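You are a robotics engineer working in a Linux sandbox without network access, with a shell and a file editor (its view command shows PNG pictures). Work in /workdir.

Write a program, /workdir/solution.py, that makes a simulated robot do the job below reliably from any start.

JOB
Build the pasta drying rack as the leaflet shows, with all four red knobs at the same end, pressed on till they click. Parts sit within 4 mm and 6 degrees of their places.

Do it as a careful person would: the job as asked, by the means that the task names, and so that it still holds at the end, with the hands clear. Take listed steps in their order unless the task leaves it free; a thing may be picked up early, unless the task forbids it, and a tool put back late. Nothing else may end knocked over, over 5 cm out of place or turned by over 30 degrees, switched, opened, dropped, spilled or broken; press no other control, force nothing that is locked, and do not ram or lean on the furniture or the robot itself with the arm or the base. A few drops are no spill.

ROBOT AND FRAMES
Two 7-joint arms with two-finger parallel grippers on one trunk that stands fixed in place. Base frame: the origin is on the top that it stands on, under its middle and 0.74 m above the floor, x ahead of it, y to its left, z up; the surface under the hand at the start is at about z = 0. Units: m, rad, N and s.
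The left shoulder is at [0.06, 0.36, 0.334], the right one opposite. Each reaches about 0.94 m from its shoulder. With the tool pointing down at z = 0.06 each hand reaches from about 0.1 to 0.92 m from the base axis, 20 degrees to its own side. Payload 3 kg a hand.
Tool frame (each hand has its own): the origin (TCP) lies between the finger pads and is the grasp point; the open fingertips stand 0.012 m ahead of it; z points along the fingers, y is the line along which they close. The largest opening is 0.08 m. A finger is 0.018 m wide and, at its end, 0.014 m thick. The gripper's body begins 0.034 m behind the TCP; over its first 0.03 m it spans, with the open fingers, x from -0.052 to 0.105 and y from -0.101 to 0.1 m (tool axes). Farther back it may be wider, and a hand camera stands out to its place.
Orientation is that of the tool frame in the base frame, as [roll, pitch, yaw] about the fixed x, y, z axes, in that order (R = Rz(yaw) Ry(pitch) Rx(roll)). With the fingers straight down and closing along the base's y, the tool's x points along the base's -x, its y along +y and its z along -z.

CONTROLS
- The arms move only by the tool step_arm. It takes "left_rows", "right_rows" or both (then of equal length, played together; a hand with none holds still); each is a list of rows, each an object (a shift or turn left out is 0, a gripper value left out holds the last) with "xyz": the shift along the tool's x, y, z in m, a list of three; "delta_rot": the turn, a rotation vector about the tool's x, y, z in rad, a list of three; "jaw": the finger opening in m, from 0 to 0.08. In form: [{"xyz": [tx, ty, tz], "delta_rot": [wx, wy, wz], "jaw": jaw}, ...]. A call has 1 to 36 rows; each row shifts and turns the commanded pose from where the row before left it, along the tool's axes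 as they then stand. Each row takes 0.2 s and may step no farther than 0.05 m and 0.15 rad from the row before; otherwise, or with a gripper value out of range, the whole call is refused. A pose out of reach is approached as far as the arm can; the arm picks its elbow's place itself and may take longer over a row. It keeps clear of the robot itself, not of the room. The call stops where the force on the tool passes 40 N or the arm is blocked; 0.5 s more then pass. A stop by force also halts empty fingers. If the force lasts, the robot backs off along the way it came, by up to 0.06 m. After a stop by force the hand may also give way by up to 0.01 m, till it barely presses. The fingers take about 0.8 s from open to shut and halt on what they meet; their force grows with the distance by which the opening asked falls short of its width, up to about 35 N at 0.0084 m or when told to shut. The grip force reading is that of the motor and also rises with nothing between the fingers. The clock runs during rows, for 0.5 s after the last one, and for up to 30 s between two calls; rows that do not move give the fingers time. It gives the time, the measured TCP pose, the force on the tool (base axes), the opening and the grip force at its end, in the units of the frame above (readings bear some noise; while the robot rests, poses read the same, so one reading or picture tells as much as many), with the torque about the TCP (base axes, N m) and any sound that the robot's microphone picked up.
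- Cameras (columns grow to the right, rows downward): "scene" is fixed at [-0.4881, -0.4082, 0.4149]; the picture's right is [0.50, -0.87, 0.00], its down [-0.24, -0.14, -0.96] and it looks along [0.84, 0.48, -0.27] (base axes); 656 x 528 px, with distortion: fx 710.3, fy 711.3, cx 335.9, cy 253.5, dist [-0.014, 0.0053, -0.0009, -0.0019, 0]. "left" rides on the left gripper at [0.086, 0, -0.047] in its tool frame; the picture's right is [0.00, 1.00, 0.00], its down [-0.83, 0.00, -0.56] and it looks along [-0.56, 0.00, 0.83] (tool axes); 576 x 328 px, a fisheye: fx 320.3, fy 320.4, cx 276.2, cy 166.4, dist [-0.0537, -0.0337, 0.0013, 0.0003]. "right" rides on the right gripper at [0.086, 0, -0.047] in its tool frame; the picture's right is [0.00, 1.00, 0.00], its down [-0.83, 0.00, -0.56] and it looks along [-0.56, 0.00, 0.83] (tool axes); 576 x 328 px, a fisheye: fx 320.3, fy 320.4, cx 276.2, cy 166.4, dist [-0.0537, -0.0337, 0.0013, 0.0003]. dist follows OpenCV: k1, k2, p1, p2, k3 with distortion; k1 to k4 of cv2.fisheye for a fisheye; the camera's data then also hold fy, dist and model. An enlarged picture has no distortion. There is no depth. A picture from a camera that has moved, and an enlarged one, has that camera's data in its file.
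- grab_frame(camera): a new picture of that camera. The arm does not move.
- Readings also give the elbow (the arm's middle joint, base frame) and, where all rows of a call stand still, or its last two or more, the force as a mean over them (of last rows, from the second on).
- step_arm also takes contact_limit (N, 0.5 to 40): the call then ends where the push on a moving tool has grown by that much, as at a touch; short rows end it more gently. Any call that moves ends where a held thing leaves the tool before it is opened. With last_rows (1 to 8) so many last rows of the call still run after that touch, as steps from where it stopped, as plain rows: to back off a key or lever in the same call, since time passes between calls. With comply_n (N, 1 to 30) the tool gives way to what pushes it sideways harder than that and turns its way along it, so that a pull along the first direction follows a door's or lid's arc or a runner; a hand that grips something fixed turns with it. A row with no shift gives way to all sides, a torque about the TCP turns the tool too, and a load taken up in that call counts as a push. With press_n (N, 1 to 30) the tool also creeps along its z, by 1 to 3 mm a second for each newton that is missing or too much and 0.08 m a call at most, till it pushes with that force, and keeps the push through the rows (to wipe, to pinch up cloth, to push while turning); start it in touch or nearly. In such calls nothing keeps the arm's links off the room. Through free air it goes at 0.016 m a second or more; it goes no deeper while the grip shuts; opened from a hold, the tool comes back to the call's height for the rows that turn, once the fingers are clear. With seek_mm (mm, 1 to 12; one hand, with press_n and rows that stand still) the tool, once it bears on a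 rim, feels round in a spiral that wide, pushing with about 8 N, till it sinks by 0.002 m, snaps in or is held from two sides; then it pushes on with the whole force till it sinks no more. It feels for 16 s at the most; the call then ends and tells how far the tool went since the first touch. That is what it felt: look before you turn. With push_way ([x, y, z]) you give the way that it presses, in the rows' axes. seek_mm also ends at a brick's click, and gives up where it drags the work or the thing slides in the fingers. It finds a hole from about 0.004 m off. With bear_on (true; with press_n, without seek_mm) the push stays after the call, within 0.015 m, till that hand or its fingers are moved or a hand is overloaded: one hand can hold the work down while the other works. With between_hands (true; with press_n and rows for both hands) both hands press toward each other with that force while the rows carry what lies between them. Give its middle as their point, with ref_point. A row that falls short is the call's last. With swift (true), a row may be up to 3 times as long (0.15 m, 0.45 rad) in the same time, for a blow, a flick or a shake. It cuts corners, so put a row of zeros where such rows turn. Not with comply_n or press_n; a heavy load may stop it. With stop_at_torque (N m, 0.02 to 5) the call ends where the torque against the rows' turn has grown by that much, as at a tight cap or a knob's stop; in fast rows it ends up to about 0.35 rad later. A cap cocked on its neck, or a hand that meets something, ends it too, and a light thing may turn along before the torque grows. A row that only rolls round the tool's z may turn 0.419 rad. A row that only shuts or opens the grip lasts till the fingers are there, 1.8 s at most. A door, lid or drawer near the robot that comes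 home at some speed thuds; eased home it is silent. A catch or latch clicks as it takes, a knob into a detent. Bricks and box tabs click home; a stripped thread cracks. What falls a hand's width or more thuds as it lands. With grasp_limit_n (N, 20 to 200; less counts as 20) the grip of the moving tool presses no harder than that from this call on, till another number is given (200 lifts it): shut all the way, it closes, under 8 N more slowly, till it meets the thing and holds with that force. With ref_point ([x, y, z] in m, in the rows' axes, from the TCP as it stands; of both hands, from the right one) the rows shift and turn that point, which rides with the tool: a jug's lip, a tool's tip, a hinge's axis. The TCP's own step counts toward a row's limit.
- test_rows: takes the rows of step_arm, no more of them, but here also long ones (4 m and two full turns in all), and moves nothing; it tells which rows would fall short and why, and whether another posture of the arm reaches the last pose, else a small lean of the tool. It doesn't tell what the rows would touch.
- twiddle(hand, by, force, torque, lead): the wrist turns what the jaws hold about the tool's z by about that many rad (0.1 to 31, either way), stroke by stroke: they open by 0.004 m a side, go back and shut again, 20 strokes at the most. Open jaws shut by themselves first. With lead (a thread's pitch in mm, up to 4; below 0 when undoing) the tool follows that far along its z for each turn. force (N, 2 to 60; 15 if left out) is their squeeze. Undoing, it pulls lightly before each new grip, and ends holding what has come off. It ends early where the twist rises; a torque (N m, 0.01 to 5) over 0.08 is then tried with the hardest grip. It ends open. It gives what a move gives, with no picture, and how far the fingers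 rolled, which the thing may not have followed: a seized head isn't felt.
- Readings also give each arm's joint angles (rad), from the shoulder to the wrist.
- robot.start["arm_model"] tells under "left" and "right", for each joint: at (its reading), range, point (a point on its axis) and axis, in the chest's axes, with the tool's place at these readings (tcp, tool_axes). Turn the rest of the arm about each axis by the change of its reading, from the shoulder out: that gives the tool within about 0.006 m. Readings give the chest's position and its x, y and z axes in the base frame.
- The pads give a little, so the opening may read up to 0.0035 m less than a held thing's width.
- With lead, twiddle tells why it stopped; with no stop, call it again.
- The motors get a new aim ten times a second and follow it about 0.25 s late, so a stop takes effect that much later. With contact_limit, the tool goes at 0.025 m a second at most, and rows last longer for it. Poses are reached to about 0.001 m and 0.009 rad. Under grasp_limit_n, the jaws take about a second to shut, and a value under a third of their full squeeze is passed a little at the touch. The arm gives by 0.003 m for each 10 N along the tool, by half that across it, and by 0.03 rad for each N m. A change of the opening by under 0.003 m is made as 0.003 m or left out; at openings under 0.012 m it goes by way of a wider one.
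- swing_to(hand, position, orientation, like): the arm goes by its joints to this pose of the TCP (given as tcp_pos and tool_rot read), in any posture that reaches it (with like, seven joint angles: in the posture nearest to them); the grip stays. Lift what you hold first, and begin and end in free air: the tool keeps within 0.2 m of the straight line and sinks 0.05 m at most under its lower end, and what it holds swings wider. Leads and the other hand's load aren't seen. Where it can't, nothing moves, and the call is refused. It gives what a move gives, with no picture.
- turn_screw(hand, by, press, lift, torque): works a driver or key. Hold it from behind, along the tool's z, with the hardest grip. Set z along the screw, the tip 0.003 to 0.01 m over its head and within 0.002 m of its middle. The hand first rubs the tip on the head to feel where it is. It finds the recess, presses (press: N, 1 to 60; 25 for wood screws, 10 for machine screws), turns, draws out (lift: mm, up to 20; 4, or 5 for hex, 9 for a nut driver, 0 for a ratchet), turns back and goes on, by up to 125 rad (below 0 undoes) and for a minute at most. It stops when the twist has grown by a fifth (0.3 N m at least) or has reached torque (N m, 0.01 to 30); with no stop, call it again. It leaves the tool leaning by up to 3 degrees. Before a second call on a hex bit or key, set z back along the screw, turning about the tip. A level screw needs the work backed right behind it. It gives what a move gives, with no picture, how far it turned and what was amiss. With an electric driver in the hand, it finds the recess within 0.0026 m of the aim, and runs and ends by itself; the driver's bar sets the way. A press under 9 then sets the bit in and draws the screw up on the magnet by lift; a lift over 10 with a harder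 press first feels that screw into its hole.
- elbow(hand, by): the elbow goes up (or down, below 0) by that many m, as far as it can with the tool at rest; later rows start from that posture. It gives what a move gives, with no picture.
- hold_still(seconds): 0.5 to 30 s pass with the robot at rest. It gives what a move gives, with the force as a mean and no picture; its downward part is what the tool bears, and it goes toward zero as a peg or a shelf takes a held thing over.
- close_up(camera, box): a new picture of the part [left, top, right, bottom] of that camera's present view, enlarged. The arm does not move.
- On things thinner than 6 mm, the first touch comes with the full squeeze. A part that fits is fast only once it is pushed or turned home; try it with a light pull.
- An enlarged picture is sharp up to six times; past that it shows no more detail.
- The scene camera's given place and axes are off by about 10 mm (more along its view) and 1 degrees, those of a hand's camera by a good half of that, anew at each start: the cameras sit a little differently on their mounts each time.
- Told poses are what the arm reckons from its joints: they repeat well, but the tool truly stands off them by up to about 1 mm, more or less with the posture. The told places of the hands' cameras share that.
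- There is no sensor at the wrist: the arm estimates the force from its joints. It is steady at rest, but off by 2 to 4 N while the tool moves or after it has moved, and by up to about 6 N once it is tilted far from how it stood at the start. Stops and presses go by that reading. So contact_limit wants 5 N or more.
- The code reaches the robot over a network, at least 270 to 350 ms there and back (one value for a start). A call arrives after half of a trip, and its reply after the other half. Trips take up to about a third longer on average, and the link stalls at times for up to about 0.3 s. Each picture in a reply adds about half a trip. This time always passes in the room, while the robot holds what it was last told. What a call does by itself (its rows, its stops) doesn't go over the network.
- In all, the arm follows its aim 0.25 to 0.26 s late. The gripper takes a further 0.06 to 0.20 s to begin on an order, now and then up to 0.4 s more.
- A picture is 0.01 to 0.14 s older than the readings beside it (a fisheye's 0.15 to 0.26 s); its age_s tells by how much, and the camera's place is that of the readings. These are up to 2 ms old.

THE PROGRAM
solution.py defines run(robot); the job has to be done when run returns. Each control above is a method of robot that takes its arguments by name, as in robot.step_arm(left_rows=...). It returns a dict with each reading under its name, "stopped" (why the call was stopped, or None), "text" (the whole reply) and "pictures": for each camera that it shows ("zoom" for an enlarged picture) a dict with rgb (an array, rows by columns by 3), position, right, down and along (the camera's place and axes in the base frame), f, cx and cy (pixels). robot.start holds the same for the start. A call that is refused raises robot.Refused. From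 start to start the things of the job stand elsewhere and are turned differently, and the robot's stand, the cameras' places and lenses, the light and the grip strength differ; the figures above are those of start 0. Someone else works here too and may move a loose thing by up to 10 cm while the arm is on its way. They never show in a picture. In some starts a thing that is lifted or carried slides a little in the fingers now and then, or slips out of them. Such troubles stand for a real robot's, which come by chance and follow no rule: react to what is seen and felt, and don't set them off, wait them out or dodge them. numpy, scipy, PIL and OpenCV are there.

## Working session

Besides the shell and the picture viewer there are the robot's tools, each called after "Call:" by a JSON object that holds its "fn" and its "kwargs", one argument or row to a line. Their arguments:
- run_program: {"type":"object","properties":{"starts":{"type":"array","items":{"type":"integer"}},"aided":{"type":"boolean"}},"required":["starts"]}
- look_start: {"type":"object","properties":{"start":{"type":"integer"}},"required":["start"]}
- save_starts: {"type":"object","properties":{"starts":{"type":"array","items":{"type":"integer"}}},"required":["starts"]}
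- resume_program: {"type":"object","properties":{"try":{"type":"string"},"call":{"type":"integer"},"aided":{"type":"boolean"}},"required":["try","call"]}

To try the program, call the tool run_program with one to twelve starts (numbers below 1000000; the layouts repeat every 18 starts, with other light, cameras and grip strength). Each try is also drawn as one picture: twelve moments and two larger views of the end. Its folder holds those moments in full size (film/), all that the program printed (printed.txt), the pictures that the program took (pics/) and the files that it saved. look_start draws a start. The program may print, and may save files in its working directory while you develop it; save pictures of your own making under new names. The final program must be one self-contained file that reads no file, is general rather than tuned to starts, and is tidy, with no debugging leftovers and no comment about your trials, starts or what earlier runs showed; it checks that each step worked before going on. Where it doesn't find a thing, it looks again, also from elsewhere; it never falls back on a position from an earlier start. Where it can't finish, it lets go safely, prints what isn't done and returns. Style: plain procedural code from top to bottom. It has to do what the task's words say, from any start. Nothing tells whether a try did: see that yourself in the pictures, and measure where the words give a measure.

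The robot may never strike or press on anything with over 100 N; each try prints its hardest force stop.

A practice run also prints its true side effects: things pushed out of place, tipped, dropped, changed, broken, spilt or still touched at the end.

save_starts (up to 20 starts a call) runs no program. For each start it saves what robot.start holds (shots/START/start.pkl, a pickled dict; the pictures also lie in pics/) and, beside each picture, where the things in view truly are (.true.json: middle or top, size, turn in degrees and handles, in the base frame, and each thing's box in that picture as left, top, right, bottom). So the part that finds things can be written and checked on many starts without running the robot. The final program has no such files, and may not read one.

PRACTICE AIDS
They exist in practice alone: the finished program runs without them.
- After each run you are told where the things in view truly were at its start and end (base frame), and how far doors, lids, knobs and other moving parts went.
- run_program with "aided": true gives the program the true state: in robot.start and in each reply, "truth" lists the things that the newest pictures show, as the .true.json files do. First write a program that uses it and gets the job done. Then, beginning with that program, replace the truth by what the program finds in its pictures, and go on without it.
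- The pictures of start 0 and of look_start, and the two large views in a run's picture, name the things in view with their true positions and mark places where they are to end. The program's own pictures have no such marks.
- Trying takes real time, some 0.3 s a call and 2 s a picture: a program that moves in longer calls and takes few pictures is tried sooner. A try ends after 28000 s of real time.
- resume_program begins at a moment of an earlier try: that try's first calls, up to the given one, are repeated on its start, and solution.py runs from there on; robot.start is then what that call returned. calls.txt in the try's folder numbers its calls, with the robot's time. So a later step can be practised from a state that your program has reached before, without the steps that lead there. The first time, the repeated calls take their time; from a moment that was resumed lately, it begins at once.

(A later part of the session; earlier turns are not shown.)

```bash
cd /workdir && cat src/g_upright.py src/y_begin.py src/z_run.py
```

```text
def rack_views(half):
    """Pictures of the rack from the front left and the front right."""
    middle, pictures = apply(S.base.pose, (0, 0, 0.065)) + 0.2 * sidestep(), []
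    for hand in HANDS:
        park(OTHER[hand])
        stations = [(-h * SIDE[hand], e, d) for e in (55, 65, 75) for h in (30, 45, 15, 60) for d in (0.34, 0.42)]
        pictures.append(look(hand, middle, half, stations))
    return pictures


def inspect():
    """Makes sure that the fitted parts are there, finds just where, and gives the pictures."""
    pictures = rack_views(0.19)
    for part in S.rack.values():
        if part.shape is not TRAY:
            refit(pictures, part, 0.003 * (part is S.base))
    return pictures


# ---------------------------------------------------------------- step 2: the uprights

def upright_place(x, rise=0., lean=0., yaw=0.):
    return S.base.pose @ shift(x, 0, rise - SLOT_DEPTH) @ turn('y', lean) @ turn('z', yaw) @ shift(z=POST)


def bar_grasps(height):
    return [(way @ downward((0, 0, height), 90, tilt), 0.012, 0.034) for tilt in (0, 10, 20, 30) for way in EITHER_WAY]


def fit_upright(x):
    hand = 'right'
    fetch(hand, UPRIGHT, [upright_place(x, HOVER), upright_place(x)], bar_grasps(0.004), EITHER_WAY)
    carry(hand, upright_place(x, SLOT_DEPTH + 0.025))
    sight(hand, S.base, [apply(S.base.pose, (x, 0, z)) for z in (0.003, 0.06)], 0.13, (0, 0, 1))
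    entered = steer(hand, [upright_place(x, SLOT_DEPTH + rise) for rise in (0.014, 0.008, 0.003, -0.006)])
    require(entered, 'the upright missed its slot')
    slide(hand, (0, 0, upright_place(x)[2, 3] - held_pose(hand)[2, 3] - 0.001), step=0.003, contact_limit=12)
    require(held_pose(hand)[2, 3] < upright_place(x, 0.003)[2, 3], 'the upright did not go down its slot')
    upright = note(UPRIGHT, upright_place(x))
    let_go(hand, S.held[hand].jaw, -HOVER * tool(hand)[:3, 2])
    refit([snap('left', apply(upright.pose, UPRIGHT.middle), 0.15)], upright)
    enlist(upright, x)


# ---------------------------------------------------------------- step 3: the tray

TRAY_GRIP = 0.0265  # held this far off its middle, the hand and its camera fit between the uprights


def reach_between(hand, x, height):
    """Takes the hand down between the uprights, as near to x on the base as there is room."""
    x = np.sign(x) * np.clip(abs(x), TRAY_GRIP - 0.004, TRAY_GRIP + 0.004)
    down = S.base.pose @ downward((x, 0, height), 90 - 90 * np.sign(x))
    arrived = travel(hand, shift(z=0.17) @ down) and move(hand, shift(z=0.02) @ down, contact_limit=10)
    require(arrived, 'the way down between the uprights is blocked')
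    move(hand, down, step=0.003, contact_limit=10)


def fit_tray():
    """Lays the tray between the base's ribs, and shifts it along them as long as it is off their middle."""
    hand, above = 'right', shift(z=0.17) @ S.base.pose
    grasps = [(way @ downward((TRAY_GRIP + off / 1000, 0, 0.018), 0), 0.05, 0.068)
              for off in sorted(range(-18, 19, 2), key=abs) for way in EITHER_WAY]
    fetch(hand, TRAY, [above], grasps, EITHER_WAY)
    carry(hand, above)
    x, _, height = inv(S.held[hand].pose)[:3, 3]
    reach_between(hand, x, height)
    check_grip(hand)
    tray = note(TRAY, held_pose(hand))
    for left_to_go in range(4, -1, -1):
        let_go(hand, 0.068, (0, 0, 0.18))
        refit(inspect(), tray)
        if sits(tray.pose, S.base.pose, 0.002):
            return enlist(tray, 0)
        require(left_to_go, 'the tray is off its place')
        off = np.clip((inv(S.base.pose) @ tray.pose)[0, 3], -0.008, 0.008)
        reach_between(hand, np.sign(x) * TRAY_GRIP + off / 2, 0.02)
        set_jaw(hand, 0)
        slide(hand, -off * S.base.pose[:3, 0], step=0.002)
        tray.pose = frame(-off * S.base.pose[:3, 0]) @ tray.pose


# ---------------------------------------------------------------- step 4: the rods

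SPAN = 2 * SLOT_X + 0.012  # over the outer faces of the uprights
TIP = (SHAFT, 0, 0)
BALANCE = 0.07  # drawn back this far, a rod rests in the first upright by itself


def rod_place(y, back=0.):
    """A rod's pose in the holes at y of both uprights, drawn back by that much from where it is to end."""
    start, end = (apply(inv(S.base.pose) @ S.rack['upright', x].pose, (0, y, 0)) for x in (-SLOT_X, SLOT_X))
    along = unit(end - start)
    side = unit(np.cross((0, 0, 1), along))
    return S.base.pose @ frame(start - (start[0] + SPAN / 2 + back) * along, np.c_[along, side, np.cross(along, side)])


def hole_place(x, y):
    """The mouth of the hole at y in the upright at x, with its x along the rod that is to go in."""
    return frame(apply(S.rack['upright', x].pose, (-0.006, y, 0)), rod_place(y)[:3, :3])


def enter_hole(x, y):
    """Puts the held rod's tip into an upright's hole. A tip that misses only pushes the upright away."""
    hand, upright = 'left', S.rack['upright', x]

    def places(*depths):
        return [hole_place(x, y) @ shift(depth - SHAFT) for depth in depths]

    steer(hand, places(-0.025))
    spots = apply(hole_place(x, y), [(-0.03, 0, 0), (0.013, 0, 0)])
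    sight(hand, upright, spots, 0.11, upright.pose[:3, 0])
    lean = apply(inv(upright_place(x)) @ upright.pose, (0, y, 0))[0]
    steer(hand, places(-0.017, -0.01, -0.005, -0.003, -0.0015))
    push = rod_place(y)[:3, 0] * (0.013 - lean)
    slide(hand, push, step=0.0015, contact_limit=8)
    refit([snap('right', spots[1], 0.11)], upright)
    if apply(inv(hole_place(x, y)) @ held_pose(hand), TIP)[0] < 0.004:
        slide(hand, -push, step=0.003)
        raise Setback('the rod missed its hole')


def thread_rod(y):
    """Puts a rod through the first upright as far as it takes to balance, and lets go."""
    hand = 'left'
    by_shaft = round_grasps(0.056, 0.01, (0, 15, 30), (0, 10, -10))
    by_head = round_grasps(-0.0115, 0.0186, (10, 20, 30, 45, 0), (0, 10, -10))
    anyhow = [grasp for x in (0.11, 0.185) for grasp in round_grasps(x, 0.01, (0, -20, 20, -35, 35), (0,))]
    stops = [rod_place(y, back) for back in (SHAFT + 0.03, 0.15, BALANCE)]
    fetch(hand, ROD, stops, by_shaft + by_head, rolls(50), anyhow)
    carry(hand, rod_place(y, SHAFT + 0.03))
    enter_hole(-SLOT_X, y)
    require(steer(hand, [rod_place(y, back) for back in (0.18, 0.13, 0.09, BALANCE)]), 'the rod sticks')
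    S.threaded = note(ROD, held_pose(hand), fitted=True)
    let_go(hand, 0.03, -0.04 * tool(hand)[:3, 2])


def find_threaded(y):
    """Finds how the threaded rod hangs in the first upright."""
    rod, hole = S.threaded, hole_place(-SLOT_X, y)
    pictures = stereo('right', apply(hole, [(0.04, 0, 0), (0.13, 0, 0)]), 0.15, hole[:3, 0])
    trials = [hole @ turn('y', dip) @ turn('z', yaw) @ shift((inv(hole) @ rod.pose)[0, 3])
              for yaw, dip in sorted(product(range(-8, 9, 2), repeat=2), key=norm)]
    rod.pose, share = best_fit(pictures, ROD, trials, (0.004, 0.001, 0.001, 0, 0.02, 0.02), 0.7)
    if share < 0.5:
        forget(rod)
        S.threaded = None
        raise Setback('the rod has come out of the upright')


def fit_rod(y):
    """Threads a rod, then takes it anew near its tip, where it can be guided into the second upright."""
    hand = 'left'
    inspect()
    if not S.threaded:
        thread_rod(y)
    find_threaded(y)
    park('right')
    rod = S.threaded
    choice = choose_grasp(hand, rod, rod.pose, round_grasps(0.16, 0.01, (0, 10, 20), (0, 10, -10)),
                          [frame()], [rod_place(y, 0.04), rod_place(y, 0.003)])
    require(choice, 'the threaded rod is out of reach')
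    take_hold(hand, rod, choice)
    try:
        enter_hole(SLOT_X, y)
        steer(hand, [rod_place(y, back) for back in (0.008, -0.001)])
    finally:
        rod.pose = held_pose(hand)
        let_go(hand, 0.03, (0, 0, HOVER))
    require(sits(rod.pose, rod_place(y), 0.008), 'the rod does not go all the way')
    rod.pose, S.threaded = rod_place(y), None
    enlist(rod, y)


# ---------------------------------------------------------------- step 5: the knobs

def knob_place(y, back=0.):
    """A knob's pose on its rod, which rests on the bottoms of its holes."""
    return rod_place(y) @ shift(SPAN + KNOB_HALF + back, 0, -0.0006)


def lay_fingers(hand, rod, end):
    """Lays the side of the shut fingers against an end of the rod, whose x points into the rack."""
    set_jaw(hand, 0)
    start = end @ shift(-0.028)
    for tilt, spin in product((0, 20, 40), rolls(50)):
        touch = spin @ downward((0, 0, 0), 0, -tilt) @ shift(0.009, 0, -0.009 if tilt else -0.003)
        if reachable(hand, [start @ touch, end @ touch], 0, [rod]) and travel(hand, start @ touch):
            require(move(hand, end @ touch, step=0.004, contact_limit=10), f'the {hand} fingers met something')
            return
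    raise Setback(f'the {hand} hand does not get to the end of the rod')


def slip_knob_on(y):
    """Slips a knob over its rod's tip and lets go, while the left hand backs the rod's head."""
    hand = 'right'
    by_sides = [(downward((0.002, 0, 0.008), 180), 2 * KNOB_RADIUS, 0.0265)]  # just over the rails of its cradle
    by_ends = [(spin @ downward((0, 0, 0.006), heading), 2 * KNOB_HALF, 0.029)
               for spin in rolls(40) for heading in (90, -90)]
    fetch(hand, KNOB, [knob_place(y, 0.05), knob_place(y, 0.003)], by_sides, rolls(40), by_ends)
    carry(hand, knob_place(y, 0.05))
    spots = apply(knob_place(y), [(-0.016, 0, 0.02), (0.04, 0, 0)])
    sight(hand, S.rack['upright', SLOT_X], spots, 0.11, rod_place(y)[:3, 0])
    lay_fingers('left', S.rack['rod', y], rod_place(y, HEAD))
    S.heard = []
    steer(hand, [knob_place(y, back) for back in (0.03, 0.022, 0.016, 0.01, 0.0025)])
    require(sits(held_pose(hand), knob_place(y), 0.006), 'the knob does not go over the rod')
    let_go(hand, 0.031, 0.03 * rod_place(y)[:3, 0])


def clicked():
    return any('snap' in sound or 'click' in sound for sound in S.heard)


def fit_knob(y):
    """Presses a knob on with the right fingers till it clicks; the left ones make up for what they give."""
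    if looks_like(inspect()[1], KNOB, knob_place(y, 0.003)):
        lay_fingers('left', S.rack['rod', y], rod_place(y, HEAD))
    else:
        slip_knob_on(y)
    along, stand = rod_place(y)[:3, 0], tool('left')[:3, 3]
    lay_fingers('right', S.rack['rod', y], knob_place(y, KNOB_HALF + 0.004) @ turn('z', 180))
    for _ in range(20):
        give = (stand - tool('left')[:3, 3]) @ along
        slide_both(left=np.clip(give, 0, 0.001) * along, right=-0.0008 * along)
        if clicked() or S.read['stopped'] or force('right') @ along > 33:
            break
    slide_both(12, left=-0.024 * along, right=0.024 * along)
    require(clicked(), 'the knob did not click')
    enlist(note(KNOB, knob_place(y)), y)


# ---------------------------------------------------------------- truing up

def stands_true():
    """Whether the uprights and the knobs, and with them the rods, are seen at their places."""
    inspect()
    return (all(sits(S.rack['upright', x].pose, upright_place(x)) for x in (-SLOT_X, SLOT_X))
            and all(sits(S.rack['knob', y].pose, upright_place(SPAN / 2 + KNOB_HALF) @ shift(y=y)) for y in HOLES))


def true_up():
    """Sets the uprights, which have play in their slots, plumb: leans both to their stops and brings them back."""
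    hand, upright = 'right', S.rack['upright', SLOT_X]
    if not stands_true():
        choice = choose_grasp(hand, upright, upright.pose, bar_grasps(0.018), [frame()], [upright.pose])
        require(choice, 'the upright is out of reach')
        close_on(hand, upright, *choice[:3])
        move(hand, *(upright_place(SLOT_X, lean=lean) @ choice[0] for lean in (2.2, 0)), step=0.001, contact_limit=8)
        let_go(hand, choice[2], (0, 0, HOVER))
        require(stands_true(), 'the rack does not stand true')


# ---------------------------------------------------------------- the job

def begin(robot):
    start = robot.start
    S.robot, S.read, S.lens = robot, dict(start), start['pictures']
    S.chest, S.heard, S.in_vain = frame(start['chest position']), [], 0
    S.things, S.emptied, S.rack, S.threaded = [], [], {}, None
    S.table_low, S.table_high = np.array([-2., -2, 0]), np.array([2., 2, 2])
    S.arm, S.aim, S.haven, S.eye, S.held, S.mounts, S.table = {}, {}, {}, {}, {}, {}, {}
    for hand in HANDS:
        arm = start['arm_model'][hand]
        low, high = np.array(arm['range']).T
        S.arm[hand] = SimpleNamespace(
            at=np.array(arm['at']), low=low + 0.04, high=high - 0.04, points=np.array(arm['point']),
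            axes=unit(np.array(arm['axis'])),
            tool=frame(arm['tcp'], Rotation.from_matrix(np.transpose(arm['tool_axes'])).as_matrix()))
        S.aim[hand], S.haven[hand], S.held[hand], S.mounts[hand] = tool(hand), tool(hand), None, {}
        S.eye[hand] = inv(tool(hand)) @ told_pose(S.lens[hand])


def look_around():
    """Gets to know the table and the cameras, and finds the parts."""
    for hand in HANDS:
        slide(hand, (0, 0, max(0, 0.4 - tool(hand)[2, 3])), step=0.04)
    for hand in HANDS:
        travel(hand, downward((0.4, 0.36 * SIDE[hand], 0.4), 0), False)
    for hand in HANDS:
        measure_table(hand)
        calibrate_on_fingers(hand)
    survey(LEAFLET, BASE, UPRIGHT, TRAY, ROD, KNOB)


def draw_back(hand):
    """Takes a hand back to where it last stood in free air, with its part if it still has it."""
    if S.held[hand] and not gripping(hand):
        S.held[hand] = None
    if not S.held[hand] and opening(hand) > 0.003 and S.read[hand + '_finger_force'] > 10:
        set_jaw(hand, min(OPEN, opening(hand) + 0.01))
    move(hand, S.haven[hand], step=0.008, contact_limit=15)


def find_rack():
    """Finds the base anew, wherever it has been pushed, and the fitted parts with it."""
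    pictures, fits = rack_views(0.27), []
    for guess in [S.base.pose] + [pose for picture in pictures for _, pose in guesses(picture, BASE)]:
        move_rack(crosswise(guess))
        fits.append(locate(pictures, BASE, S.base.pose, PLAY['base'], WIDE, [S.base]))
    move_rack(max(fits, key=lambda item: item[1])[0])
    inspect()


def put_back(hand):
    if S.held[hand]:
        put_down(hand, S.held[hand].source @ S.held[hand].pose)


def attempt(step, *arguments, tries=9):
    """Does a step. After a setback it draws back, looks at the rack and begins anew, now and then with a new grip."""
    for count in range(tries):
        try:
            if count % 4 == 3:
                for hand in HANDS:
                    put_back(hand)
            if count and S.rack:
                find_rack()
            return step(*arguments)
        except Setback as trouble:
            print(f'Setback: {trouble}.')
            S.in_vain += 1
            for hand in HANDS:
                draw_back(hand)
    raise Setback(f'{tries} tries have failed')


def clear_hands():
    """Lays down what a hand still holds where it was taken from, and takes both hands out of the way."""
    for hand in sorted(HANDS, key=lambda hand: bool(S.held[hand])):
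        try:
            put_back(hand)
            require(park(hand), 'its way is blocked')
        except Setback as trouble:
            print(f'The {hand} hand is not at its rest: {trouble}.')


def run(robot):
    begin(robot)
    steps = [('finding the parts', look_around), ('setting the base', set_base),
             *((f'upright {n}', fit_upright, x) for n, x in enumerate((-SLOT_X, SLOT_X), 1)),
             ('the tray', fit_tray),
             *((f'rod {n}', fit_rod, y) for n, y in enumerate(HOLES, 1)),
             *((f'knob {n}', fit_knob, y) for n, y in enumerate(HOLES, 1)),
             ('truing up', true_up)]
    try:
        while steps:
            attempt(*steps[0][1:])
            steps.pop(0)
        print('The rack is built.')
    except Setback as trouble:
        print(f'Giving up, as {trouble}. Not done: {", ".join(step[0] for step in steps)}.')
    clear_hands()
```

```bash
cd /workdir && cat src/d_find.py; cat dev/off.py dev/ed.py; cat t res.sh build.sh
```

```text
# ---------------------------------------------------------------- finding things

BOARD = 0.01
EITHER_WAY = (frame(), turn('z', 180))
# How things may rest: length, width and height of the rectangle that shows from above, and the
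# poses that the thing can have under it.
RESTS = {
    'base': [(0.25, 0.12, BASE_TOP, [frame()])],
    'upright': [(0.17, 0.012, 0.178, [shift(z=-0.018) @ turn('z', 90)])],
    'tray': [(0.13, 0.05, TRAY_HEIGHT + under, [shift(z=-TRAY_HEIGHT)]) for under in (BOARD, 0, BASE_TOP)],
    'rod': [(SHAFT, 0.01, 0.027, [way @ shift(-SHAFT / 2) for way in EITHER_WAY])],
    'leaflet': [(0.42, 0, 0, EITHER_WAY)]}
REDNESS = {'base': (0.17, 0.7), 'upright': (0.15, 0.7), 'tray': (-0.3, 0.28), 'rod': (0.15, 0.6),
           'knob': (0.75, 4), 'leaflet': (0.07, 0.35)}
LEAST_SCORE = {'base': 0.85, 'upright': 0.8, 'tray': 0.8, 'rod': 0.55, 'knob': 0.5, 'leaflet': 0.6}
LEAST_SHARE = {'base': 0.7, 'upright': 0.55, 'tray': 0.6, 'rod': 0.42, 'knob': 0.55}
COUNT = {'leaflet': 1, 'base': 1, 'upright': 2, 'tray': 1, 'rod': 4, 'knob': 4}
OVERVIEWS = {'left': ((0.38, 0.42), (0.36, 0.22)), 'right': ((0.36, -0.27), (0.31, -0.03))}
SIDESTEPS = ((0, 0), (0.06, 0.09), (0.03, -0.12), (-0.07, 0.02))


def redness(picture):
    """How much redder than the table each pixel is; a hand's first overview gives the table's colour."""
    rgb = cv2.GaussianBlur(picture.rgb, (0, 0), 1) + 4
    ratio = np.log(rgb[..., 0] / rgb[..., 1])
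    return ratio - S.table.setdefault(picture.hand, np.percentile(ratio, 30))


def on_plane(picture, pixels, height):
    """Where the lines of sight through these pixels meet the level plane at that height."""
    rays = np.c_[(np.reshape(pixels, (-1, 2)) - picture.centre) / picture.f, np.ones(np.size(pixels) // 2)]
    rays, eye = rays @ picture.pose[:3, :3].T, picture.pose[:3, 3]
    return eye + rays * (height - eye[2]) / np.minimum(rays[:, 2:], -1e-3)


def rectangles(picture, length, width, height, cell=0.0016):
    """Scores and level poses of the rectangles of that size, at that height, whose sides show best."""
    middle = on_plane(picture, picture.centre, height)[0]
    size = int(np.clip(1.25 * norm(middle - picture.pose[:3, 3]) * len(picture.rgb) / picture.f / cell, 50, 600))
    lens = np.array([[picture.f, 0, picture.centre[0]], [0, picture.f, picture.centre[1]], [0, 0, 1]])
    grid = cell * np.array([[1, 0, -size / 2], [0, 1, -size / 2], [0, 0, 0], [0, 0, 1 / cell]])
    rgb = cv2.GaussianBlur(picture.rgb, (0, 0), 0.5 * len(picture.rgb) / size)

    def sides(across, along, run, apart):
        edge = cv2.dilate(across / (across + 2 * along + 25), np.ones((3, 1)))
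        edge = cv2.blur(edge, (int(run / cell) | 1, 1), borderType=cv2.BORDER_CONSTANT)
        edge = np.pad(edge, ((round(apart / cell / 2),) * 2, (0, 0)))
        return np.sqrt(abs(edge[-size:] * edge[:size]))

    peaks = []
    for yaw in np.arange(0, 180, 1.25):
        plane = level(middle, yaw) @ grid
        top = cv2.warpPerspective(rgb, lens @ (inv(picture.pose) @ plane)[:3], (size, size),
                                  flags=cv2.INTER_LINEAR | cv2.WARP_INVERSE_MAP, borderValue=[np.nan] * 3)
        dx, dy = (np.nan_to_num(np.sqrt(cv2.Sobel(top, -1, *order) ** 2 @ np.ones(3, np.float32)))
                  for order in ((1, 0), (0, 1)))
        score = cv2.blur(sides(dy, dx, length, width) * (1 + sides(dx.T, dy.T, width, length).T), (3, 3))
        rows, columns = np.nonzero((score == cv2.dilate(score, np.ones((7, 21)))) & (score > 0.35))
        peaks += [(score[r, c], yaw, (plane @ (c, r, 1))[:3]) for r, c in zip(rows, columns)]
    found = []
    for score, yaw, place in sorted(peaks, key=lambda peak: -peak[0]):
        if len(found) < 14 and all(norm(apply(inv(pose), place) * (0.4, 1, 0)) > 0.006 for _, pose in found):
            found.append((score, level(place, yaw)))
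    return found


def red_spots(picture, height):
    """Places of knob-sized red spots that are no part of a larger pattern."""
    scale = picture.f / norm(on_plane(picture, picture.centre, height)[0] - picture.pose[:3, 3])

    def blobs(mask, bridge):
        mask = cv2.morphologyEx(mask.astype(np.uint8), cv2.MORPH_CLOSE, np.ones((int(bridge * scale) | 1,) * 2))
        _, labels, stats, middles = cv2.connectedComponentsWithStats(mask)
        return labels, stats[:, cv2.CC_STAT_AREA] / (2 * KNOB_RADIUS * scale) ** 2, middles

    red = redness(picture) > REDNESS['knob'][0]
    labels, areas, _ = blobs(red, 0.024)
    _, areas, middles = blobs(red & (areas[labels] < 5), 0.005)
    inside = np.minimum(middles, len(red) - middles).min(1) > 0.035 * scale
    return on_plane(picture, middles[inside & (areas > 0.45) & (areas < 2.2)], height)


def guesses(picture, shape):
    """Scores and rough poses at which the picture may show a thing of this shape."""
    if shape is KNOB:
        return [(1, level(place, yaw)) for under in (BOARD, 0) for place in red_spots(picture, KNOB_RADIUS + under)
                for yaw in range(0, 360, 30)]
    if shape is LEAFLET:
        silhouette = 1000 * np.clip(redness(picture), 0.03, 0.09).astype(np.float32)
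        picture = SimpleNamespace(**{**vars(picture), 'rgb': np.dstack([silhouette] * 3)})
    return [(score, top @ lie) for *rectangle, lies in RESTS[shape.name]
            for score, top in rectangles(picture, *rectangle) for lie in lies]


def in_own_axes(pose, spread):
    """A spread given in the base frame's axes, as locate() takes it."""
    return np.sqrt(np.reshape(spread, (2, 3)) ** 2 @ pose[:3, :3] ** 2).ravel()


def looks_like(picture, shape, pose):
    """Whether most of a thing at this pose would be in sight, and its colour shows there."""
    points = apply(pose, shape.core)
    pixels = np.rint(project(picture, apply(inv(picture.pose), points))).astype(int)
    seen = ((pixels >= 0) & (pixels < len(picture.rgb))).all(1) & in_sight(picture.pose, points, picture.hands)
    low, high = REDNESS[shape.name]
    return seen.mean() > 0.6 and low < np.median(redness(picture)[pixels[seen, 1], pixels[seen, 0]]) < high


def vacant(shape, pose):
    """Whether there is room on the table for a thing at this pose."""
    into, half = placed_blocks([(thing.shape.blocks, thing.pose) for thing in S.things])
    depth = (half - abs(in_blocks(into, apply(pose, shape.core)))).min(2).max(0, initial=-1)
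    middle = apply(pose, shape.middle)
    on_table = np.minimum(S.table_high - middle, middle - S.table_low)[:2].min() > 0.04 and middle[0] > 0.05
    return on_table and np.mean(depth > -0.002) < 0.2 and depth.max() < 0.007


def detect(pictures, shape):
    """Notes and gives the missing things of this shape, as far as the pictures show them."""
    fits = []
    for picture in pictures:
        for score, guess in guesses(picture, shape):
            if vacant(shape, guess) and looks_like(picture, shape, guess):
                spread = in_own_axes(guess, (0.004, 0.004, 0.002, 0.005, 0.005, 0.2))
                pose, share = locate([picture], shape, guess, spread, WIDE)
                fits.append((score * share, pose))
    return [note(shape, pose) for score, pose in sorted(fits, key=lambda item: -item[0])
            if score > LEAST_SCORE[shape.name] and missing(shape) and vacant(shape, pose)]


def missing(shape):
    return sum(thing.shape is shape for thing in S.things) < COUNT[shape.name]


def loose(shape):
    return [thing for thing in S.things if thing.shape is shape and not thing.fitted]


def table_edge(picture, start, end, outward):
    """How far the table reaches outward: up to the first long straight edge beyond the line from start to end."""
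    grid = np.linspace(start, end, 100) + np.arange(0, 0.6, 0.002)[:, None, None] * outward
    pixels = project(picture, apply(inv(picture.pose), grid)).astype(np.float32)
    top = np.log(cv2.remap(cv2.GaussianBlur(picture.rgb, (0, 0), 1), pixels, None, cv2.INTER_LINEAR) + 10)
    share = (norm(top[6:] - top[:-6], axis=2) > 0.16).mean(1)
    return grid[np.argmax(share > 0.8 * share.max()) + 5, 0]


def measure_table(hand):
    """Finds the table's colour and its edges on this hand's side. The arms keep within the edges."""
    side = SIDE[hand]
    redness(look_down(hand, (0.38, 0.36 * side, 0) + sidestep(), 0.39, 0.55))
    picture = snap(hand, (0.42, 0.56 * side, 0), 0.42)
    edge = table_edge(picture, (0.05, 0.5 * side, 0), (0.5, 0.5 * side, 0), (0, side, 0))
    (S.table_high if side > 0 else S.table_low)[1] = edge[1] + 0.01 * side
    if side < 0:
        S.table_high[0] = table_edge(picture, (0.55, -0.5, 0), (0.55, -0.2, 0), (1, 0, 0))[0] + 0.01


def sidestep():
    """A shift of the place to look from, which is another one after each look in vain."""
    return np.array([*SIDESTEPS[S.in_vain % len(SIDESTEPS)], 0])


def overviews():
    pictures = []
    for hand in HANDS:
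        park(OTHER[hand])
        pictures += [look_down(hand, (x, y, 0) + sidestep(), 0.39, 0.55) for x, y in OVERVIEWS[hand]]
    return pictures


def survey(*shapes):
    """Finds the loose things of these shapes afresh; looks from other places too while some are missing."""
    stale = sum(map(loose, shapes), [])
    for _ in range(3):
        pictures = overviews()
        for thing in stale:
            forget(thing)
        for shape in shapes:
            detect(pictures, shape)
        if not any(map(missing, shapes)):
            return
        S.in_vain += 1


def examine(hand, thing):
    """Looks closely at a loose thing from two sides; gives it as it stands now."""
    shape, middle = thing.shape, apply(thing.pose, thing.shape.middle)
    half, distance = shape.radius + 0.04, shape.radius + 0.2
    above = look_down(hand, middle, half, distance)
    forget(thing)
    found = detect([above], shape)
    if not found and looks_like(above, shape, thing.pose):
        found = [note(shape, thing.pose)]
    require(found, f'the {shape.name} is gone')
    thing = min(found, key=lambda other: norm(apply(other.pose, shape.middle) - middle))
    across = (yaw_of(thing.pose) + 90 * (shape is not ROD)) % 180 - 90
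    stations = [(across + side + h, e, distance + d) for e in (55, 70) for h in (0, 25, -25, 50, -50)
                for d in (0, 0.1) for side in (0, 180)]
    aslant = look(hand, apply(thing.pose, shape.middle), half, stations)
    spread = in_own_axes(thing.pose, (0.003, 0.003, 0.005, 0.02, 0.02, 0.1))
    spread[3] *= shape.name not in ('rod', 'knob')
    rough, _ = locate([above, aslant], shape, thing.pose, spread, (0.008, 0.004, 0.002), [thing])
    thing.pose, share = locate([above, aslant], shape, rough, spread, apart=[thing], pointing=0.002)
    if share < LEAST_SHARE[shape.name]:
        forget(thing)
        raise Setback(f'the {shape.name} is gone')
    return thing

# offline helpers: load src + logs
import pickle, sys, os, glob
import numpy as np, cv2
G={}
def load(parts=None):
    fs=sorted(glob.glob('/workdir/src/*.py'))
    src=''.join(open(f).read() for f in fs)
    exec(compile(src,'solution','exec'),G)
    return G
load(); globals().update(G)
np.set_printoptions(precision=3,suppress=True,linewidth=200)
def pics(run):
    L=pickle.load(open('/workdir/runs/%s/log.pkl'%run,'rb'))
    out=[]
    for d in L:
        d=dict(d); d['rgb']=cv2.imdecode(d['rgb'],1).astype(np.float32); out.append(SimpleNamespace(**d))
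    return out
def bgr(p): return np.ascontiguousarray(p.rgb.astype(np.uint8)[...,::-1])
def sheet(ims,cols,out='/workdir/tmp/m.png',labels=None):
    h=max(i.shape[0] for i in ims); w=max(i.shape[1] for i in ims); T=[]
    for n,i in enumerate(ims):
        if i.ndim==2: i=np.dstack([i]*3)
        t=np.zeros((h,w,3),np.uint8); t[:i.shape[0],:i.shape[1]]=i
        if labels: cv2.putText(t,str(labels[n]),(4,14),0,0.5,(0,255,255),1)
        T.append(t)
    while len(T)%cols: T.append(np.zeros_like(T[0]))
    cv2.imwrite(out,np.vstack([np.hstack(T[i:i+cols]) for i in range(0,len(T),cols)]))
SH={v.name:v for v in G.values() if isinstance(v,SimpleNamespace) and hasattr(v,'edges')}
def draw(p,fits,size=576,crop=None,edges=None):
    """fits: list of (shape, pose in camera frame)"""
    im=bgr(p); o=np.zeros(2); n=len(im)
    if crop:
        px=np.vstack([project(p,apply(s,sh.skin)) for sh,s in fits]); lo,hi=px.min(0),px.max(0)
        n=int(min(len(im),(hi-lo).max()*crop)); o=np.clip((lo+hi)/2-n/2,0,len(im)-n).astype(int)
        im=im[o[1]:o[1]+n,o[0]:o[0]+n]
    k=size/n; im=cv2.resize(im,(size,size),interpolation=cv2.INTER_CUBIC if k>1 else cv2.INTER_AREA)
    for sh,seen in fits:
        it=note(sh,p.pose@seen); e=sh.edges[in_sight(p.pose,apply(it.pose,sh.edges[:,:3]),p.hands)]; forget(it)
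        s=scan(p,e,seen,0.001)
        if s is None: continue
        ok=((s.strength>0)&(abs(s.offsets)<s.near[:,None])).any(1)
        for q,g in zip(s.pixels,ok):
            q=(q-o+.5)*k-.5
            cv2.circle(im,(int(round(q[0])),int(round(q[1]))),1,(0,255,0) if g else (255,0,255),-1)
    return im
def fake(start=2):
    st=pickle.load(open('/workdir/shots/%d/start.pkl'%start,'rb'))
    begin(SimpleNamespace(start=st))
def put(hand,pose,jaw=None):
    q=posture(hand,pose); assert q is not None
    S.read[hand+'_joint angles']=q; S.read[hand+'_tcp_pos']=pose[:3,3]; S.read[hand+'_tool_rot']=Rotation.from_matrix(pose[:3,:3]).as_euler('xyz'); S.aim[hand]=pose
    if jaw is not None: S.read[hand+'_gripper_width']=jaw
    return q
def T(p,r): return frame(np.array(p)*1e-3,Rotation.from_euler('xyz',r,degrees=True).as_matrix())
def state(run,n):
    class Un(pickle.Unpickler):
        def persistent_load(self,n): return G[n.upper()]
    fake(int(run.split('start')[1])%18); vars(S).update(Un(open('/workdir/runs/%s/state%d.pkl'%(run,n),'rb')).load())
    for h in HANDS: put(h,S.aim[h])
def why(hand,pose,jaw,load=None,apart=()):
    q=posture(hand,pose) if pose.ndim==2 else pose
    if q is None: return 'no posture'
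    import inspect
    out={}
    def prof(fr,ev,arg):
        if ev=='return' and fr.f_code.co_name=='clearance':
            for k,v in fr.f_locals.items():
                if k.startswith('to_') and v.min()<.02: out[k]=(round(float(v.min())*1e3,1),[int(i) for i in np.unravel_index(v.argmin(),v.shape)],v.shape)
    sys.setprofile(prof); clearance(hand,q,surroundings(hand,apart),jaw,load); sys.setprofile(None)
    return out
import re,glob
def _file(a):
    fs=[f for f in sorted(glob.glob('/workdir/src/*.py')) if a in open(f).read()]
    assert len(fs)==1,(a,fs); return fs[0]
def sub(a,b):
    f=_file(a); s=open(f).read(); assert s.count(a)==1,(a,s.count(a)); open(f,'w').write(s.replace(a,b))
def fn(new,name=None):
    name=name or re.search(r'def (\w+)\(',new).group(1)
    f=_file('\ndef %s('%name); s=open(f).read(); i=s.index('\ndef %s('%name)+1
    m=re.search(r'\n\n\n+(?=\S)|\n*\Z',s[i:]); new=new.strip('\n')
    open(f,'w').write(s[:i]+new+s[i+m.start():] if new else s[:i]+s[i+m.end():])
#!/bin/bash
# usage: t RUN FROM N [width]
./tr.sh "$1" "$2" ${4:-200} | python3 dev/sq.py | sed 's/\(> pick.\{100\}\).*/\1/; s/\(> lay_fingers.\{7\}\).*/\1/; s/,1[23][0-9]\.[0-9]\]0/]0/g' | grep -v CHECKPOINT | head -$3
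#!/bin/bash
# usage: res.sh RUN CALL [dev file] : build with the state saved at that call
cd /workdir && ./build.sh $3 && python3 - "$1" "$2" <<'X'
import sys,zlib,base64
b=open('/workdir/runs/%s/state%s.pkl'%tuple(sys.argv[1:3]),'rb').read()
open('/workdir/solution.py','a').write('_N0=%s\n_STATE=%r\n'%(sys.argv[2],base64.b64encode(zlib.compress(b))))
X
#!/bin/bash
# usage: build.sh [dev/xN.py ...]  (always appends the debug wrapper)
cd /workdir && cat src/*.py "$@" dev/dbg.py > solution.py && python3 -m py_compile solution.py && wc -l solution.py
```

```bash
cd /workdir && cat src/c_vision.py; cat dev/dbg.py
```

```text
# ---------------------------------------------------------------- pictures

def told_pose(picture):
    axes = np.c_[picture['right'], picture['down'], picture['along']]
    return frame(picture['position'], Rotation.from_matrix(axes).as_matrix())


def exact_tool(hand, picture=None):
    """The tool's pose by way of its camera's told place, which bears less noise than the readings."""
    told = told_pose(picture or call('grab_frame', camera=hand)['pictures'][hand])
    mounts = S.mounts[hand]
    mounts[tuple(np.round(joints(hand), 1))] = inv(tool(hand)) @ told
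    mean = np.mean(list(mounts.values()), axis=0)
    return told @ inv(frame(mean[:3, 3], Rotation.from_matrix(mean[:3, :3]).as_matrix()))


def snap(hand, point, half):
    """An undistorted close-up from this hand that reaches half to either side of the point."""
    lens = S.lens[hand]
    height, width = lens['rgb'].shape[:2]
    seen = apply(inv(tool(hand) @ S.eye[hand]), point)
    ends = (seen[:2] + [(-half, 0), (half, 0)]) / max(seen[2], 0.02)
    matrix = np.array([[lens['f'], 0, lens['cx']], [0, lens['fy'], lens['cy']], [0, 0, 1]])
    ends = cv2.fisheye.distortPoints(ends[None], matrix, np.array(lens['dist'], float))[0]
    left, row = int(np.clip(ends[0, 0], 0, width - 40)), int(np.clip(ends[:, 1].mean(), 8, height - 8))
    box = [left, row - 8, int(np.clip(ends[1, 0], left + 40, width)), row + 8]
    picture = call('close_up', camera=hand, box=box)['pictures']['zoom']
    pose = exact_tool(hand, picture)
    return SimpleNamespace(rgb=picture['rgb'].astype(np.float32), f=picture['f'], hand=hand, tool=pose,
                           centre=np.array([picture['cx'], picture['cy']]) - 0.5, pose=pose @ S.eye[hand],
                           opening=opening(hand), hands=[hand_blocks(h) for h in HANDS])


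def viewpoint(hand, point, heading, elevation, distance):
    """The tool pose whose camera sees the point from that far, toward heading, from that elevation."""
    sight = np.interp(elevation, (30, 90), (42, 20))  # angle of the line of sight off the fingers
    pose = downward((0, 0, 0), heading, elevation - 90 + sight)
    ray = (turn('z', heading) @ turn('y', elevation))[:3, 0]
    pose[:3, 3] = point - distance * ray - apply(pose, S.eye[hand][:3, 3])
    return pose


def look(hand, point, half, stations):
    """A close-up from the first of the stations (heading, elevation, distance) that the hand gets to."""
    for station in stations:
        pose = viewpoint(hand, np.array(point), *station)
        if reachable(hand, [pose], opening(hand), margin=0.015, load=S.held[hand]) and travel(hand, pose):
            return snap(hand, point, half)
    raise Setback(f'the {hand} hand found no place to look from')


def look_down(hand, point, half, distance):
    bearing = np.degrees(np.arctan2(*(np.array(point) - S.arm[hand].points[0])[1::-1]))
    stations = [(bearing / 2 + h, e, distance + d) for d in (0, 0.08, 0.16, 0.24) for e in (90, 100, 75)
                for h in (0, 50, -50)]
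    return look(hand, point, half, stations)


def in_hue(picture):
    """The picture without its shadows and highlights."""
    rgb = picture.rgb + 4
    return SimpleNamespace(**{**vars(picture), 'rgb': 400 * rgb / rgb.sum(2, keepdims=True)})


def project(picture, points):
    """Pixels of points given in the camera's frame."""
    return points[..., :2] / np.maximum(points[..., 2:], 1e-3) * picture.f + picture.centre


# ---------------------------------------------------------------- fitting models to edges

WIDE = (0.006, 0.004, 0.002, 0.001)  # how far edges are sought in each round of a fit from a rough guess


def outline(picture, edges, seen):
    """The samples that face the camera, for a model posed at seen in the camera's frame."""
    toward = unit(inv(seen)[:3, 3] - edges[:, :3])
    points = edges[:, :3] + edges[:, 12:] * unit(np.cross(edges[:, 3:6], toward))
    ahead = apply(seen, points)
    pixels = project(picture, ahead)
    tangents = unit(project(picture, apply(seen, points + 1e-4 * edges[:, 3:6])) - pixels)
    facing = np.maximum((edges[:, 6:9] * toward).sum(1), (edges[:, 9:12] * toward).sum(1)) >= 0
    inside = ((pixels > 4) & (pixels < np.array(picture.rgb.shape[1::-1]) - 5)).all(1)
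    keep = facing & inside & (ahead[:, 2] > 0.02)
    return points[keep], pixels[keep], tangents[keep], ahead[keep, 2]


def scan(picture, edges, seen, reach):
    """Colour steps within reach (m) across the model's edges: their offsets (px) and strengths."""
    points, pixels, tangents, depth = outline(picture, edges, seen)
    if len(points) < 8:
        return None
    span = max(2., reach * picture.f / np.median(depth))
    normals, offsets = tangents[:, ::-1] * (-1, 1), np.arange(-span - 3, span + 3, 0.5)
    across = pixels[:, None] + offsets[:, None] * normals[:, None]
    strips = np.array([cv2.remap(picture.rgb, (across + a * tangents[:, None]).astype(np.float32), None,
                                 cv2.INTER_CUBIC, borderMode=cv2.BORDER_REPLICATE) for a in range(-2, 3)])
    slope = 2 * norm(gaussian_filter1d(strips.mean(0), 1.6, axis=1, order=1), axis=2)
    skew = norm(gaussian_filter1d(strips[3:].sum(0) - strips[:2].sum(0), 1.6, axis=1), axis=2) / 6
    before, here, after = slope[:, :-2], slope[:, 1:-1], slope[:, 2:]
    peak = (here > before) & (here >= after) & (here > np.maximum(2.5, 2 * skew[:, 1:-1]))
    offsets = offsets[1:-1] + peak * 0.25 * (before - after) / np.minimum(before - 2 * here + after, -1e-6)
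    return SimpleNamespace(picture=picture, points=points, pixels=pixels, normals=normals, span=span,
                           offsets=offsets, strength=peak * here / (here + 8),
                           near=np.maximum(1.2, 0.0004 * picture.f / depth))


def fit(views, spread, reaches):
    """Fits parameters, expected within spread of zero, to views (picture, edges, parameters -> seen).

    Gives the parameters and the share of the model that lies on edges, in which rare directions count more.
    """
    values, spread = np.zeros(len(spread)), np.maximum(spread, 1e-7)
    for reach in reaches:
        scans = [(scan(picture, edges, place(values), reach), place) for picture, edges, place in views]
        scans = [(s, place) for s, place in scans if s]
        if not scans:
            return values, 0.

        def offsets(trial):
            return [((project(s.picture, apply(place(trial), s.points)) - s.pixels) * s.normals).sum(1)
                    for s, place in scans]

        for narrow in (0.7, 0.5, 0.35, 0.25):
            now, misses, weights = offsets(values), [], []
            for at, (s, _) in zip(now, scans):
                score = s.strength * np.exp(-0.5 * ((s.offsets - at[:, None]) / max(0.7, s.span * narrow)) ** 2)
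                best = np.arange(len(at)), score.argmax(1)
                misses.append(s.offsets[best] - at)
                weights.append(score[best])
            now, misses, weights = map(np.concatenate, (now, misses, weights))
            slopes = np.array([np.concatenate(offsets(values + e)) - now for e in 1e-6 * np.eye(len(values))]) / 1e-6
            weighted = 0.1 * slopes * weights
            values = values + np.linalg.solve(weighted @ slopes.T + np.diag(spread ** -2),
                                              weighted @ misses - values / spread ** 2)
    on_edge = (abs(misses) < np.concatenate([s.near for s, _ in scans])) & (weights > 0)
    rarity = np.concatenate([1 / (abs(s.normals @ s.normals.T) > 0.8).sum(1) for s, _ in scans])
    return values, (on_edge.mean() + on_edge @ rarity / max(rarity.sum(), 2 * len(scans))) / 2


def in_sight(eye, points, hands, apart=()):
    """Which of the points no hand or known thing hides from a camera at eye."""
    things = [t for t in S.things if t.shape.hides and not any(t is a for a in apart)]
    into, half = placed_blocks(hands + [(t.shape.blocks, t.pose) for t in things])
    eye = in_blocks(into, eye[None, :3, 3])
    rays = in_blocks(into, points) - eye + 1e-9
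    a, b = (half - 0.0005 - eye) / rays, (0.0005 - half - eye) / rays
    enter, leave = np.minimum(a, b).max(2), np.maximum(a, b).min(2)
    return ~((enter < leave) & (enter * norm(rays, axis=2) > 0.03) & (enter < 1)).any(0)


def locate(pictures, shape, guess, spread, reaches=(0.004, 0.002, 0.001), apart=(), pointing=0.):
    """Refines a part's pose within spread (three shifts in m, three turns in rad, in its own axes).

    With pointing (rad), the pictures' own poses are corrected too, so that they agree on the part.
    """
    def eye(i, values):
        return pictures[i].pose @ frame(axes=rotation([*values[6 + 2 * i:8 + 2 * i], 0]))

    itself = note(shape, guess)
    views = [(in_hue(p) if shape.glossy else p,
              shape.edges[in_sight(p.pose, apply(guess, shape.edges[:, :3]), p.hands, apart)],
              lambda values, i=i: inv(eye(i, values)) @ guess @ twist(values)) for i, p in enumerate(pictures)]
    forget(itself)
    values, share = fit(views, np.r_[spread, [pointing] * 2 * len(pictures)], reaches)
    for i, picture in enumerate(pictures):
        picture.pose = eye(i, values)
    return guess @ twist(values), share


def best_fit(pictures, shape, trials, spread, enough, apart=()):
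    """Locates a part from each trial pose in turn till its share is enough; gives the best pose and its share."""
    fits = []
    for guess in trials:
        fits.append(locate(pictures, shape, guess, spread, WIDE, apart))
        if fits[-1][1] > enough:
            break
    return max(fits, key=lambda item: item[1])


# ---------------------------------------------------------------- calibrating the hand cameras

def calibrate_on_fingers(hand):
    """Finds how the camera truly sits on the hand from its view of the fingers at three openings."""
    pictures = []
    for width in (0.012, 0.04, OPEN):
        set_jaw(hand, width)
        pictures.append(snap(hand, apply(tool(hand), (0, 0, -0.005)), 0.035 + width / 2))
    ticks = np.arange(-0.016, 0.0161, 0.0008)
    trials = np.array(list(product(ticks, ticks, ticks[::3])), np.float32)
    score = 0
    for picture in pictures:
        points, _, tangents, _ = outline(picture, finger_edges(picture.opening)[::3], inv(S.eye[hand]))
        smooth = cv2.GaussianBlur(picture.rgb, (0, 0), 0.005 * picture.f)
        dx, dy = (cv2.Sobel(smooth, -1, *order) for order in ((1, 0), (0, 1)))
        for point, tangent in zip(apply(inv(S.eye[hand]), points), tangents):
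            u, v = np.clip(np.rint(project(picture, point - trials)).astype(int), 0, len(smooth) - 1).T
            across = norm(dx[v, u] * tangent[1] - dy[v, u] * tangent[0], axis=1)
            along = norm(dx[v, u] * tangent[0] + dy[v, u] * tangent[1], axis=1)
            score = score + across / (across + 3 * along + 30)
    rough = S.eye[hand] @ frame(trials[score.argmax()])
    views = [(p, finger_edges(p.opening), lambda six: inv(twist(six) @ rough)) for p in pictures]
    six, share = fit(views, [0.005] * 3 + [0.02] * 3, (0.0015, 0.0008, 0.0004))
    require(share > 0.7, f'the {hand} camera does not make out its fingers')
    S.eye[hand] = twist(six) @ rough


def calibrate_on_base(hand):
    """Finds the camera's tilt, which the fingers show poorly, from three views of the base."""
    middle, mount = S.base.pose[:3, 3], S.eye[hand]
    pictures = [look(hand, middle, 0.15, [(heading * h, elevation, d) for d in (0.28, 0.36, 0.44) for h in (1, 0.6)])
                for heading, elevation in ((-80 * SIDE[hand], 55), (0, 90), (80 * SIDE[hand], 80))]
    views = [(p, BASE.edges[in_sight(p.pose, apply(S.base.pose, BASE.edges[:, :3]), p.hands)],
              lambda values, p=p: inv(p.tool @ twist(values) @ mount) @ S.base.pose @ twist(values[6:]))
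             for p in pictures]
    spread = (0.0002, 0.0002, 0.0002, 0.002, 0.008, 0.002, 0.004, 0.004, 0.001, 0.001, 0.001, 0.03)
    values, share = fit(views, spread, WIDE)
    require(share > 0.6, 'the base is not where it was put')
    S.eye[hand], S.base.pose = twist(values) @ mount, S.base.pose @ twist(values[6:])



# ======== DEBUG
import sys, pickle as _pk, time as _tm, functools as _ft, traceback as _tb
np.set_printoptions(precision=1,suppress=True,linewidth=200)
_LOG=[]; _OUT=[]
def P(*a): _OUT.append(' '.join(str(x) for x in a))
def _fmt(v):
    if isinstance(v,np.ndarray) and v.shape==(4,4): return 'T%s%s'%(np.round(v[:3,3]*1e3,1).tolist(),np.round(Rotation.from_matrix(v[:3,:3]).as_euler('xyz',degrees=True),1).tolist())
    if isinstance(v,np.ndarray): return str(np.round(v*1e3,1).tolist()) if v.size<8 else 'arr'
    if isinstance(v,SimpleNamespace): return getattr(v,'name',None) or ('pic%d'%v.n if hasattr(v,'n') else (v.shape.name+_fmt(v.pose) if hasattr(v,'shape') else 'ns'))
    if isinstance(v,(list,tuple)): return '['+','.join(_fmt(x) for x in v[:6])+']'
    if isinstance(v,float): return '%.4g'%v
    return str(v)[:40]
_snap=snap
def snap(hand,point,half):
    p=_snap(hand,point,half); p.n=len(_LOG)
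    _LOG.append(dict(vars(p),rgb=cv2.imencode('.png',p.rgb.astype(np.uint8))[1],things=[(t.shape.name,t.pose,t.fitted) for t in S.things],truth=S.read.get('truth'),fits=[],by=[f.name for f in _tb.extract_stack()[:-1] if f.name!='g'][-4:],eye=S.eye[hand],table=dict(S.table),call=_N[0],point=point,half=half))
    return p
_locate=locate
def locate(pictures,shape,guess,*a,**k):
    r=_locate(pictures,shape,guess,*a,**k)
    st=[f.name for f in _tb.extract_stack()]
    if 'detect' not in st and sys._getframe(1).f_code.co_name not in ('best_fit','find_rack'):
        for p in pictures: _LOG[p.n]['fits'].append((shape.name,inv(p.pose)@r[0],r[1],guess,a))
        if 'inspect' in st:
            if True: _Q.append('%s%s%.2f'%(shape.name[0],_fmt((r[0] if shape is BASE else inv(S.base.pose)@r[0])[:3,3]),r[1]))
        elif len(a)<2 or a[1][0]<.007: P('     locate',shape.name,[p.n for p in pictures],_fmt(r[0]),'d',gap(frame(),inv(guess)@r[0])*1e3,'q %.2f'%r[1])
    return r
_best_fit=best_fit
def best_fit(pictures,shape,trials,*a):
    r=_best_fit(pictures,shape,trials,*a)
    if sys._getframe(1).f_code.co_name!='refit':
        for p in pictures: _LOG[p.n]['fits'].append((shape.name,inv(p.pose)@r[0],r[1],trials[0],a))
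        P('     best',shape.name,[p.n for p in pictures],_fmt(r[0]),'d',gap(frame(),inv(trials[0])@r[0])*1e3,'q %.2f'%r[1])
    return r
_Q=[]; _inspect=inspect
def inspect():
    try: return _inspect()
    finally: P('   inspect',len(_LOG)-1,*_Q); _Q.clear()
_steer=steer
def steer(hand,places):
    r=_steer(hand,places); d=inv(places[-1])@held_pose(hand)
    if len(places)>1: P('     steer',r,_fmt(d[:3,3]),_fmt(apply(d,TIP)-TIP) if hand=='left' else '',force(hand))
    return r
_call=call; _N=[0]; _FLIM=[9]
def call(control,**k):
    _N[0]+=1
    try: r=_call(control,**k)
    except Exception as e: P('     REFUSED',control,e); raise
    x=[l for l in r['text'].split('\n') if not l.startswith(('time_s','left_','right_','chest','taken','every row','head pan','stops so far','hardest press')) and 'joints allow' not in l and 'times; it has' not in l]
    x=[l.replace(' (the readings are from after the stop)','').replace('; the commanded pose is now the measured one','') for l in x]
    hs=[h for h in HANDS if h+'_rows' in k or k.get('hand')==h]
    if x or any(norm(force(h))>_FLIM[0] for h in hs): P('     #%d %.1fs'%(_N[0],S.read['time_s']),control,str(x)[:260] if x else '',*['%s F%s M%s p%s w%.1f'%(h[0],force(h),np.round(S.read[h+'_moment'],2).tolist(),_fmt(tool(h)[:3,3]),1e3*opening(h)) for h in hs])
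    return r
def _trace(name,always):
    f=globals().get(name)
    if f is None: return
    def g(*a,**k):
        if always==2: P('#%d %.1fs > %s'%(_N[0],S.read['time_s'],name),_fmt(a))
        r=f(*a,**k)
        if always or r is None or r is False or r is np.False_: P('  #%d %.1fs %s'%(_N[0],S.read['time_s'],name),_fmt(a[:1]+a[1:][-1:]) if always<1 else '','->',_fmt(r))
        return r
    globals()[name]=g
for _n in 'move travel look swing'.split(): _trace(_n,0)
for _n in 'stands_true'.split(): _trace(_n,1)
for _n in 'set_base fit_upright fit_tray fit_rod fit_knob examine survey pick lay_fingers put_down true_up find_rack find_threaded'.split(): _trace(_n,2)
def _checkpoint():
    d={k:v for k,v in vars(S).items() if k not in ('robot','read')}
    class Pk(_pk.Pickler):
        def persistent_id(self,o): return o.name if isinstance(o,SimpleNamespace) and hasattr(o,'edges') and o.name.upper() in globals() else None
    Pk(open('state%d.pkl'%_N[0],'wb')).dump(d); P('CHECKPOINT',_N[0])
def _resume():
    if '_STATE' not in globals(): return False
    import io,base64,zlib
    class Un(_pk.Unpickler):
        def persistent_load(self,n): return globals()[n.upper()]
    vars(S).update(Un(io.BytesIO(zlib.decompress(base64.b64decode(_STATE)))).load()); _N[0]=_N0
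    return True
_begin=begin
def begin(robot):
    if '_STATE' in globals(): S.robot,S.read=robot,dict(robot.start); _resume()
    else: _begin(robot)
_attempt=attempt; _K=[0]
def attempt(step,*a):
    _K[0]+=1
    if _K[0]<getattr(S,'step',0): return
    if _K[0]>globals().get('_LAST',99): raise SystemError('last')
    S.step=_K[0]; _checkpoint(); _attempt(step,*a)
_print=print
def print(*a):
    e=sys.exc_info()[1]
    P('#%d %.1fs PRINT'%(_N[0],S.read['time_s']),*a,[f.name for f in _tb.extract_tb(e.__traceback__) if f.name not in ('g','require')][1:] if e else ''); _print(*a)
_run=run
def run(robot):
    t=_tm.time(); c=_tm.process_time()
    try: _run(robot)
    except Setback as e: P('SETBACK',e,[f.name for f in _tb.extract_tb(e.__traceback__) if f.name!='g'][2:])
    except Exception: P(_tb.format_exc()[-900:])
    finally:
        P('real %.0f cpu %.0f pics %d'%(_tm.time()-t,_tm.process_time()-c,len(_LOG)))
        _pk.dump(_LOG,open('log.pkl','wb')); open('trace.txt','w').write('\n'.join(_OUT)+'\n')
```

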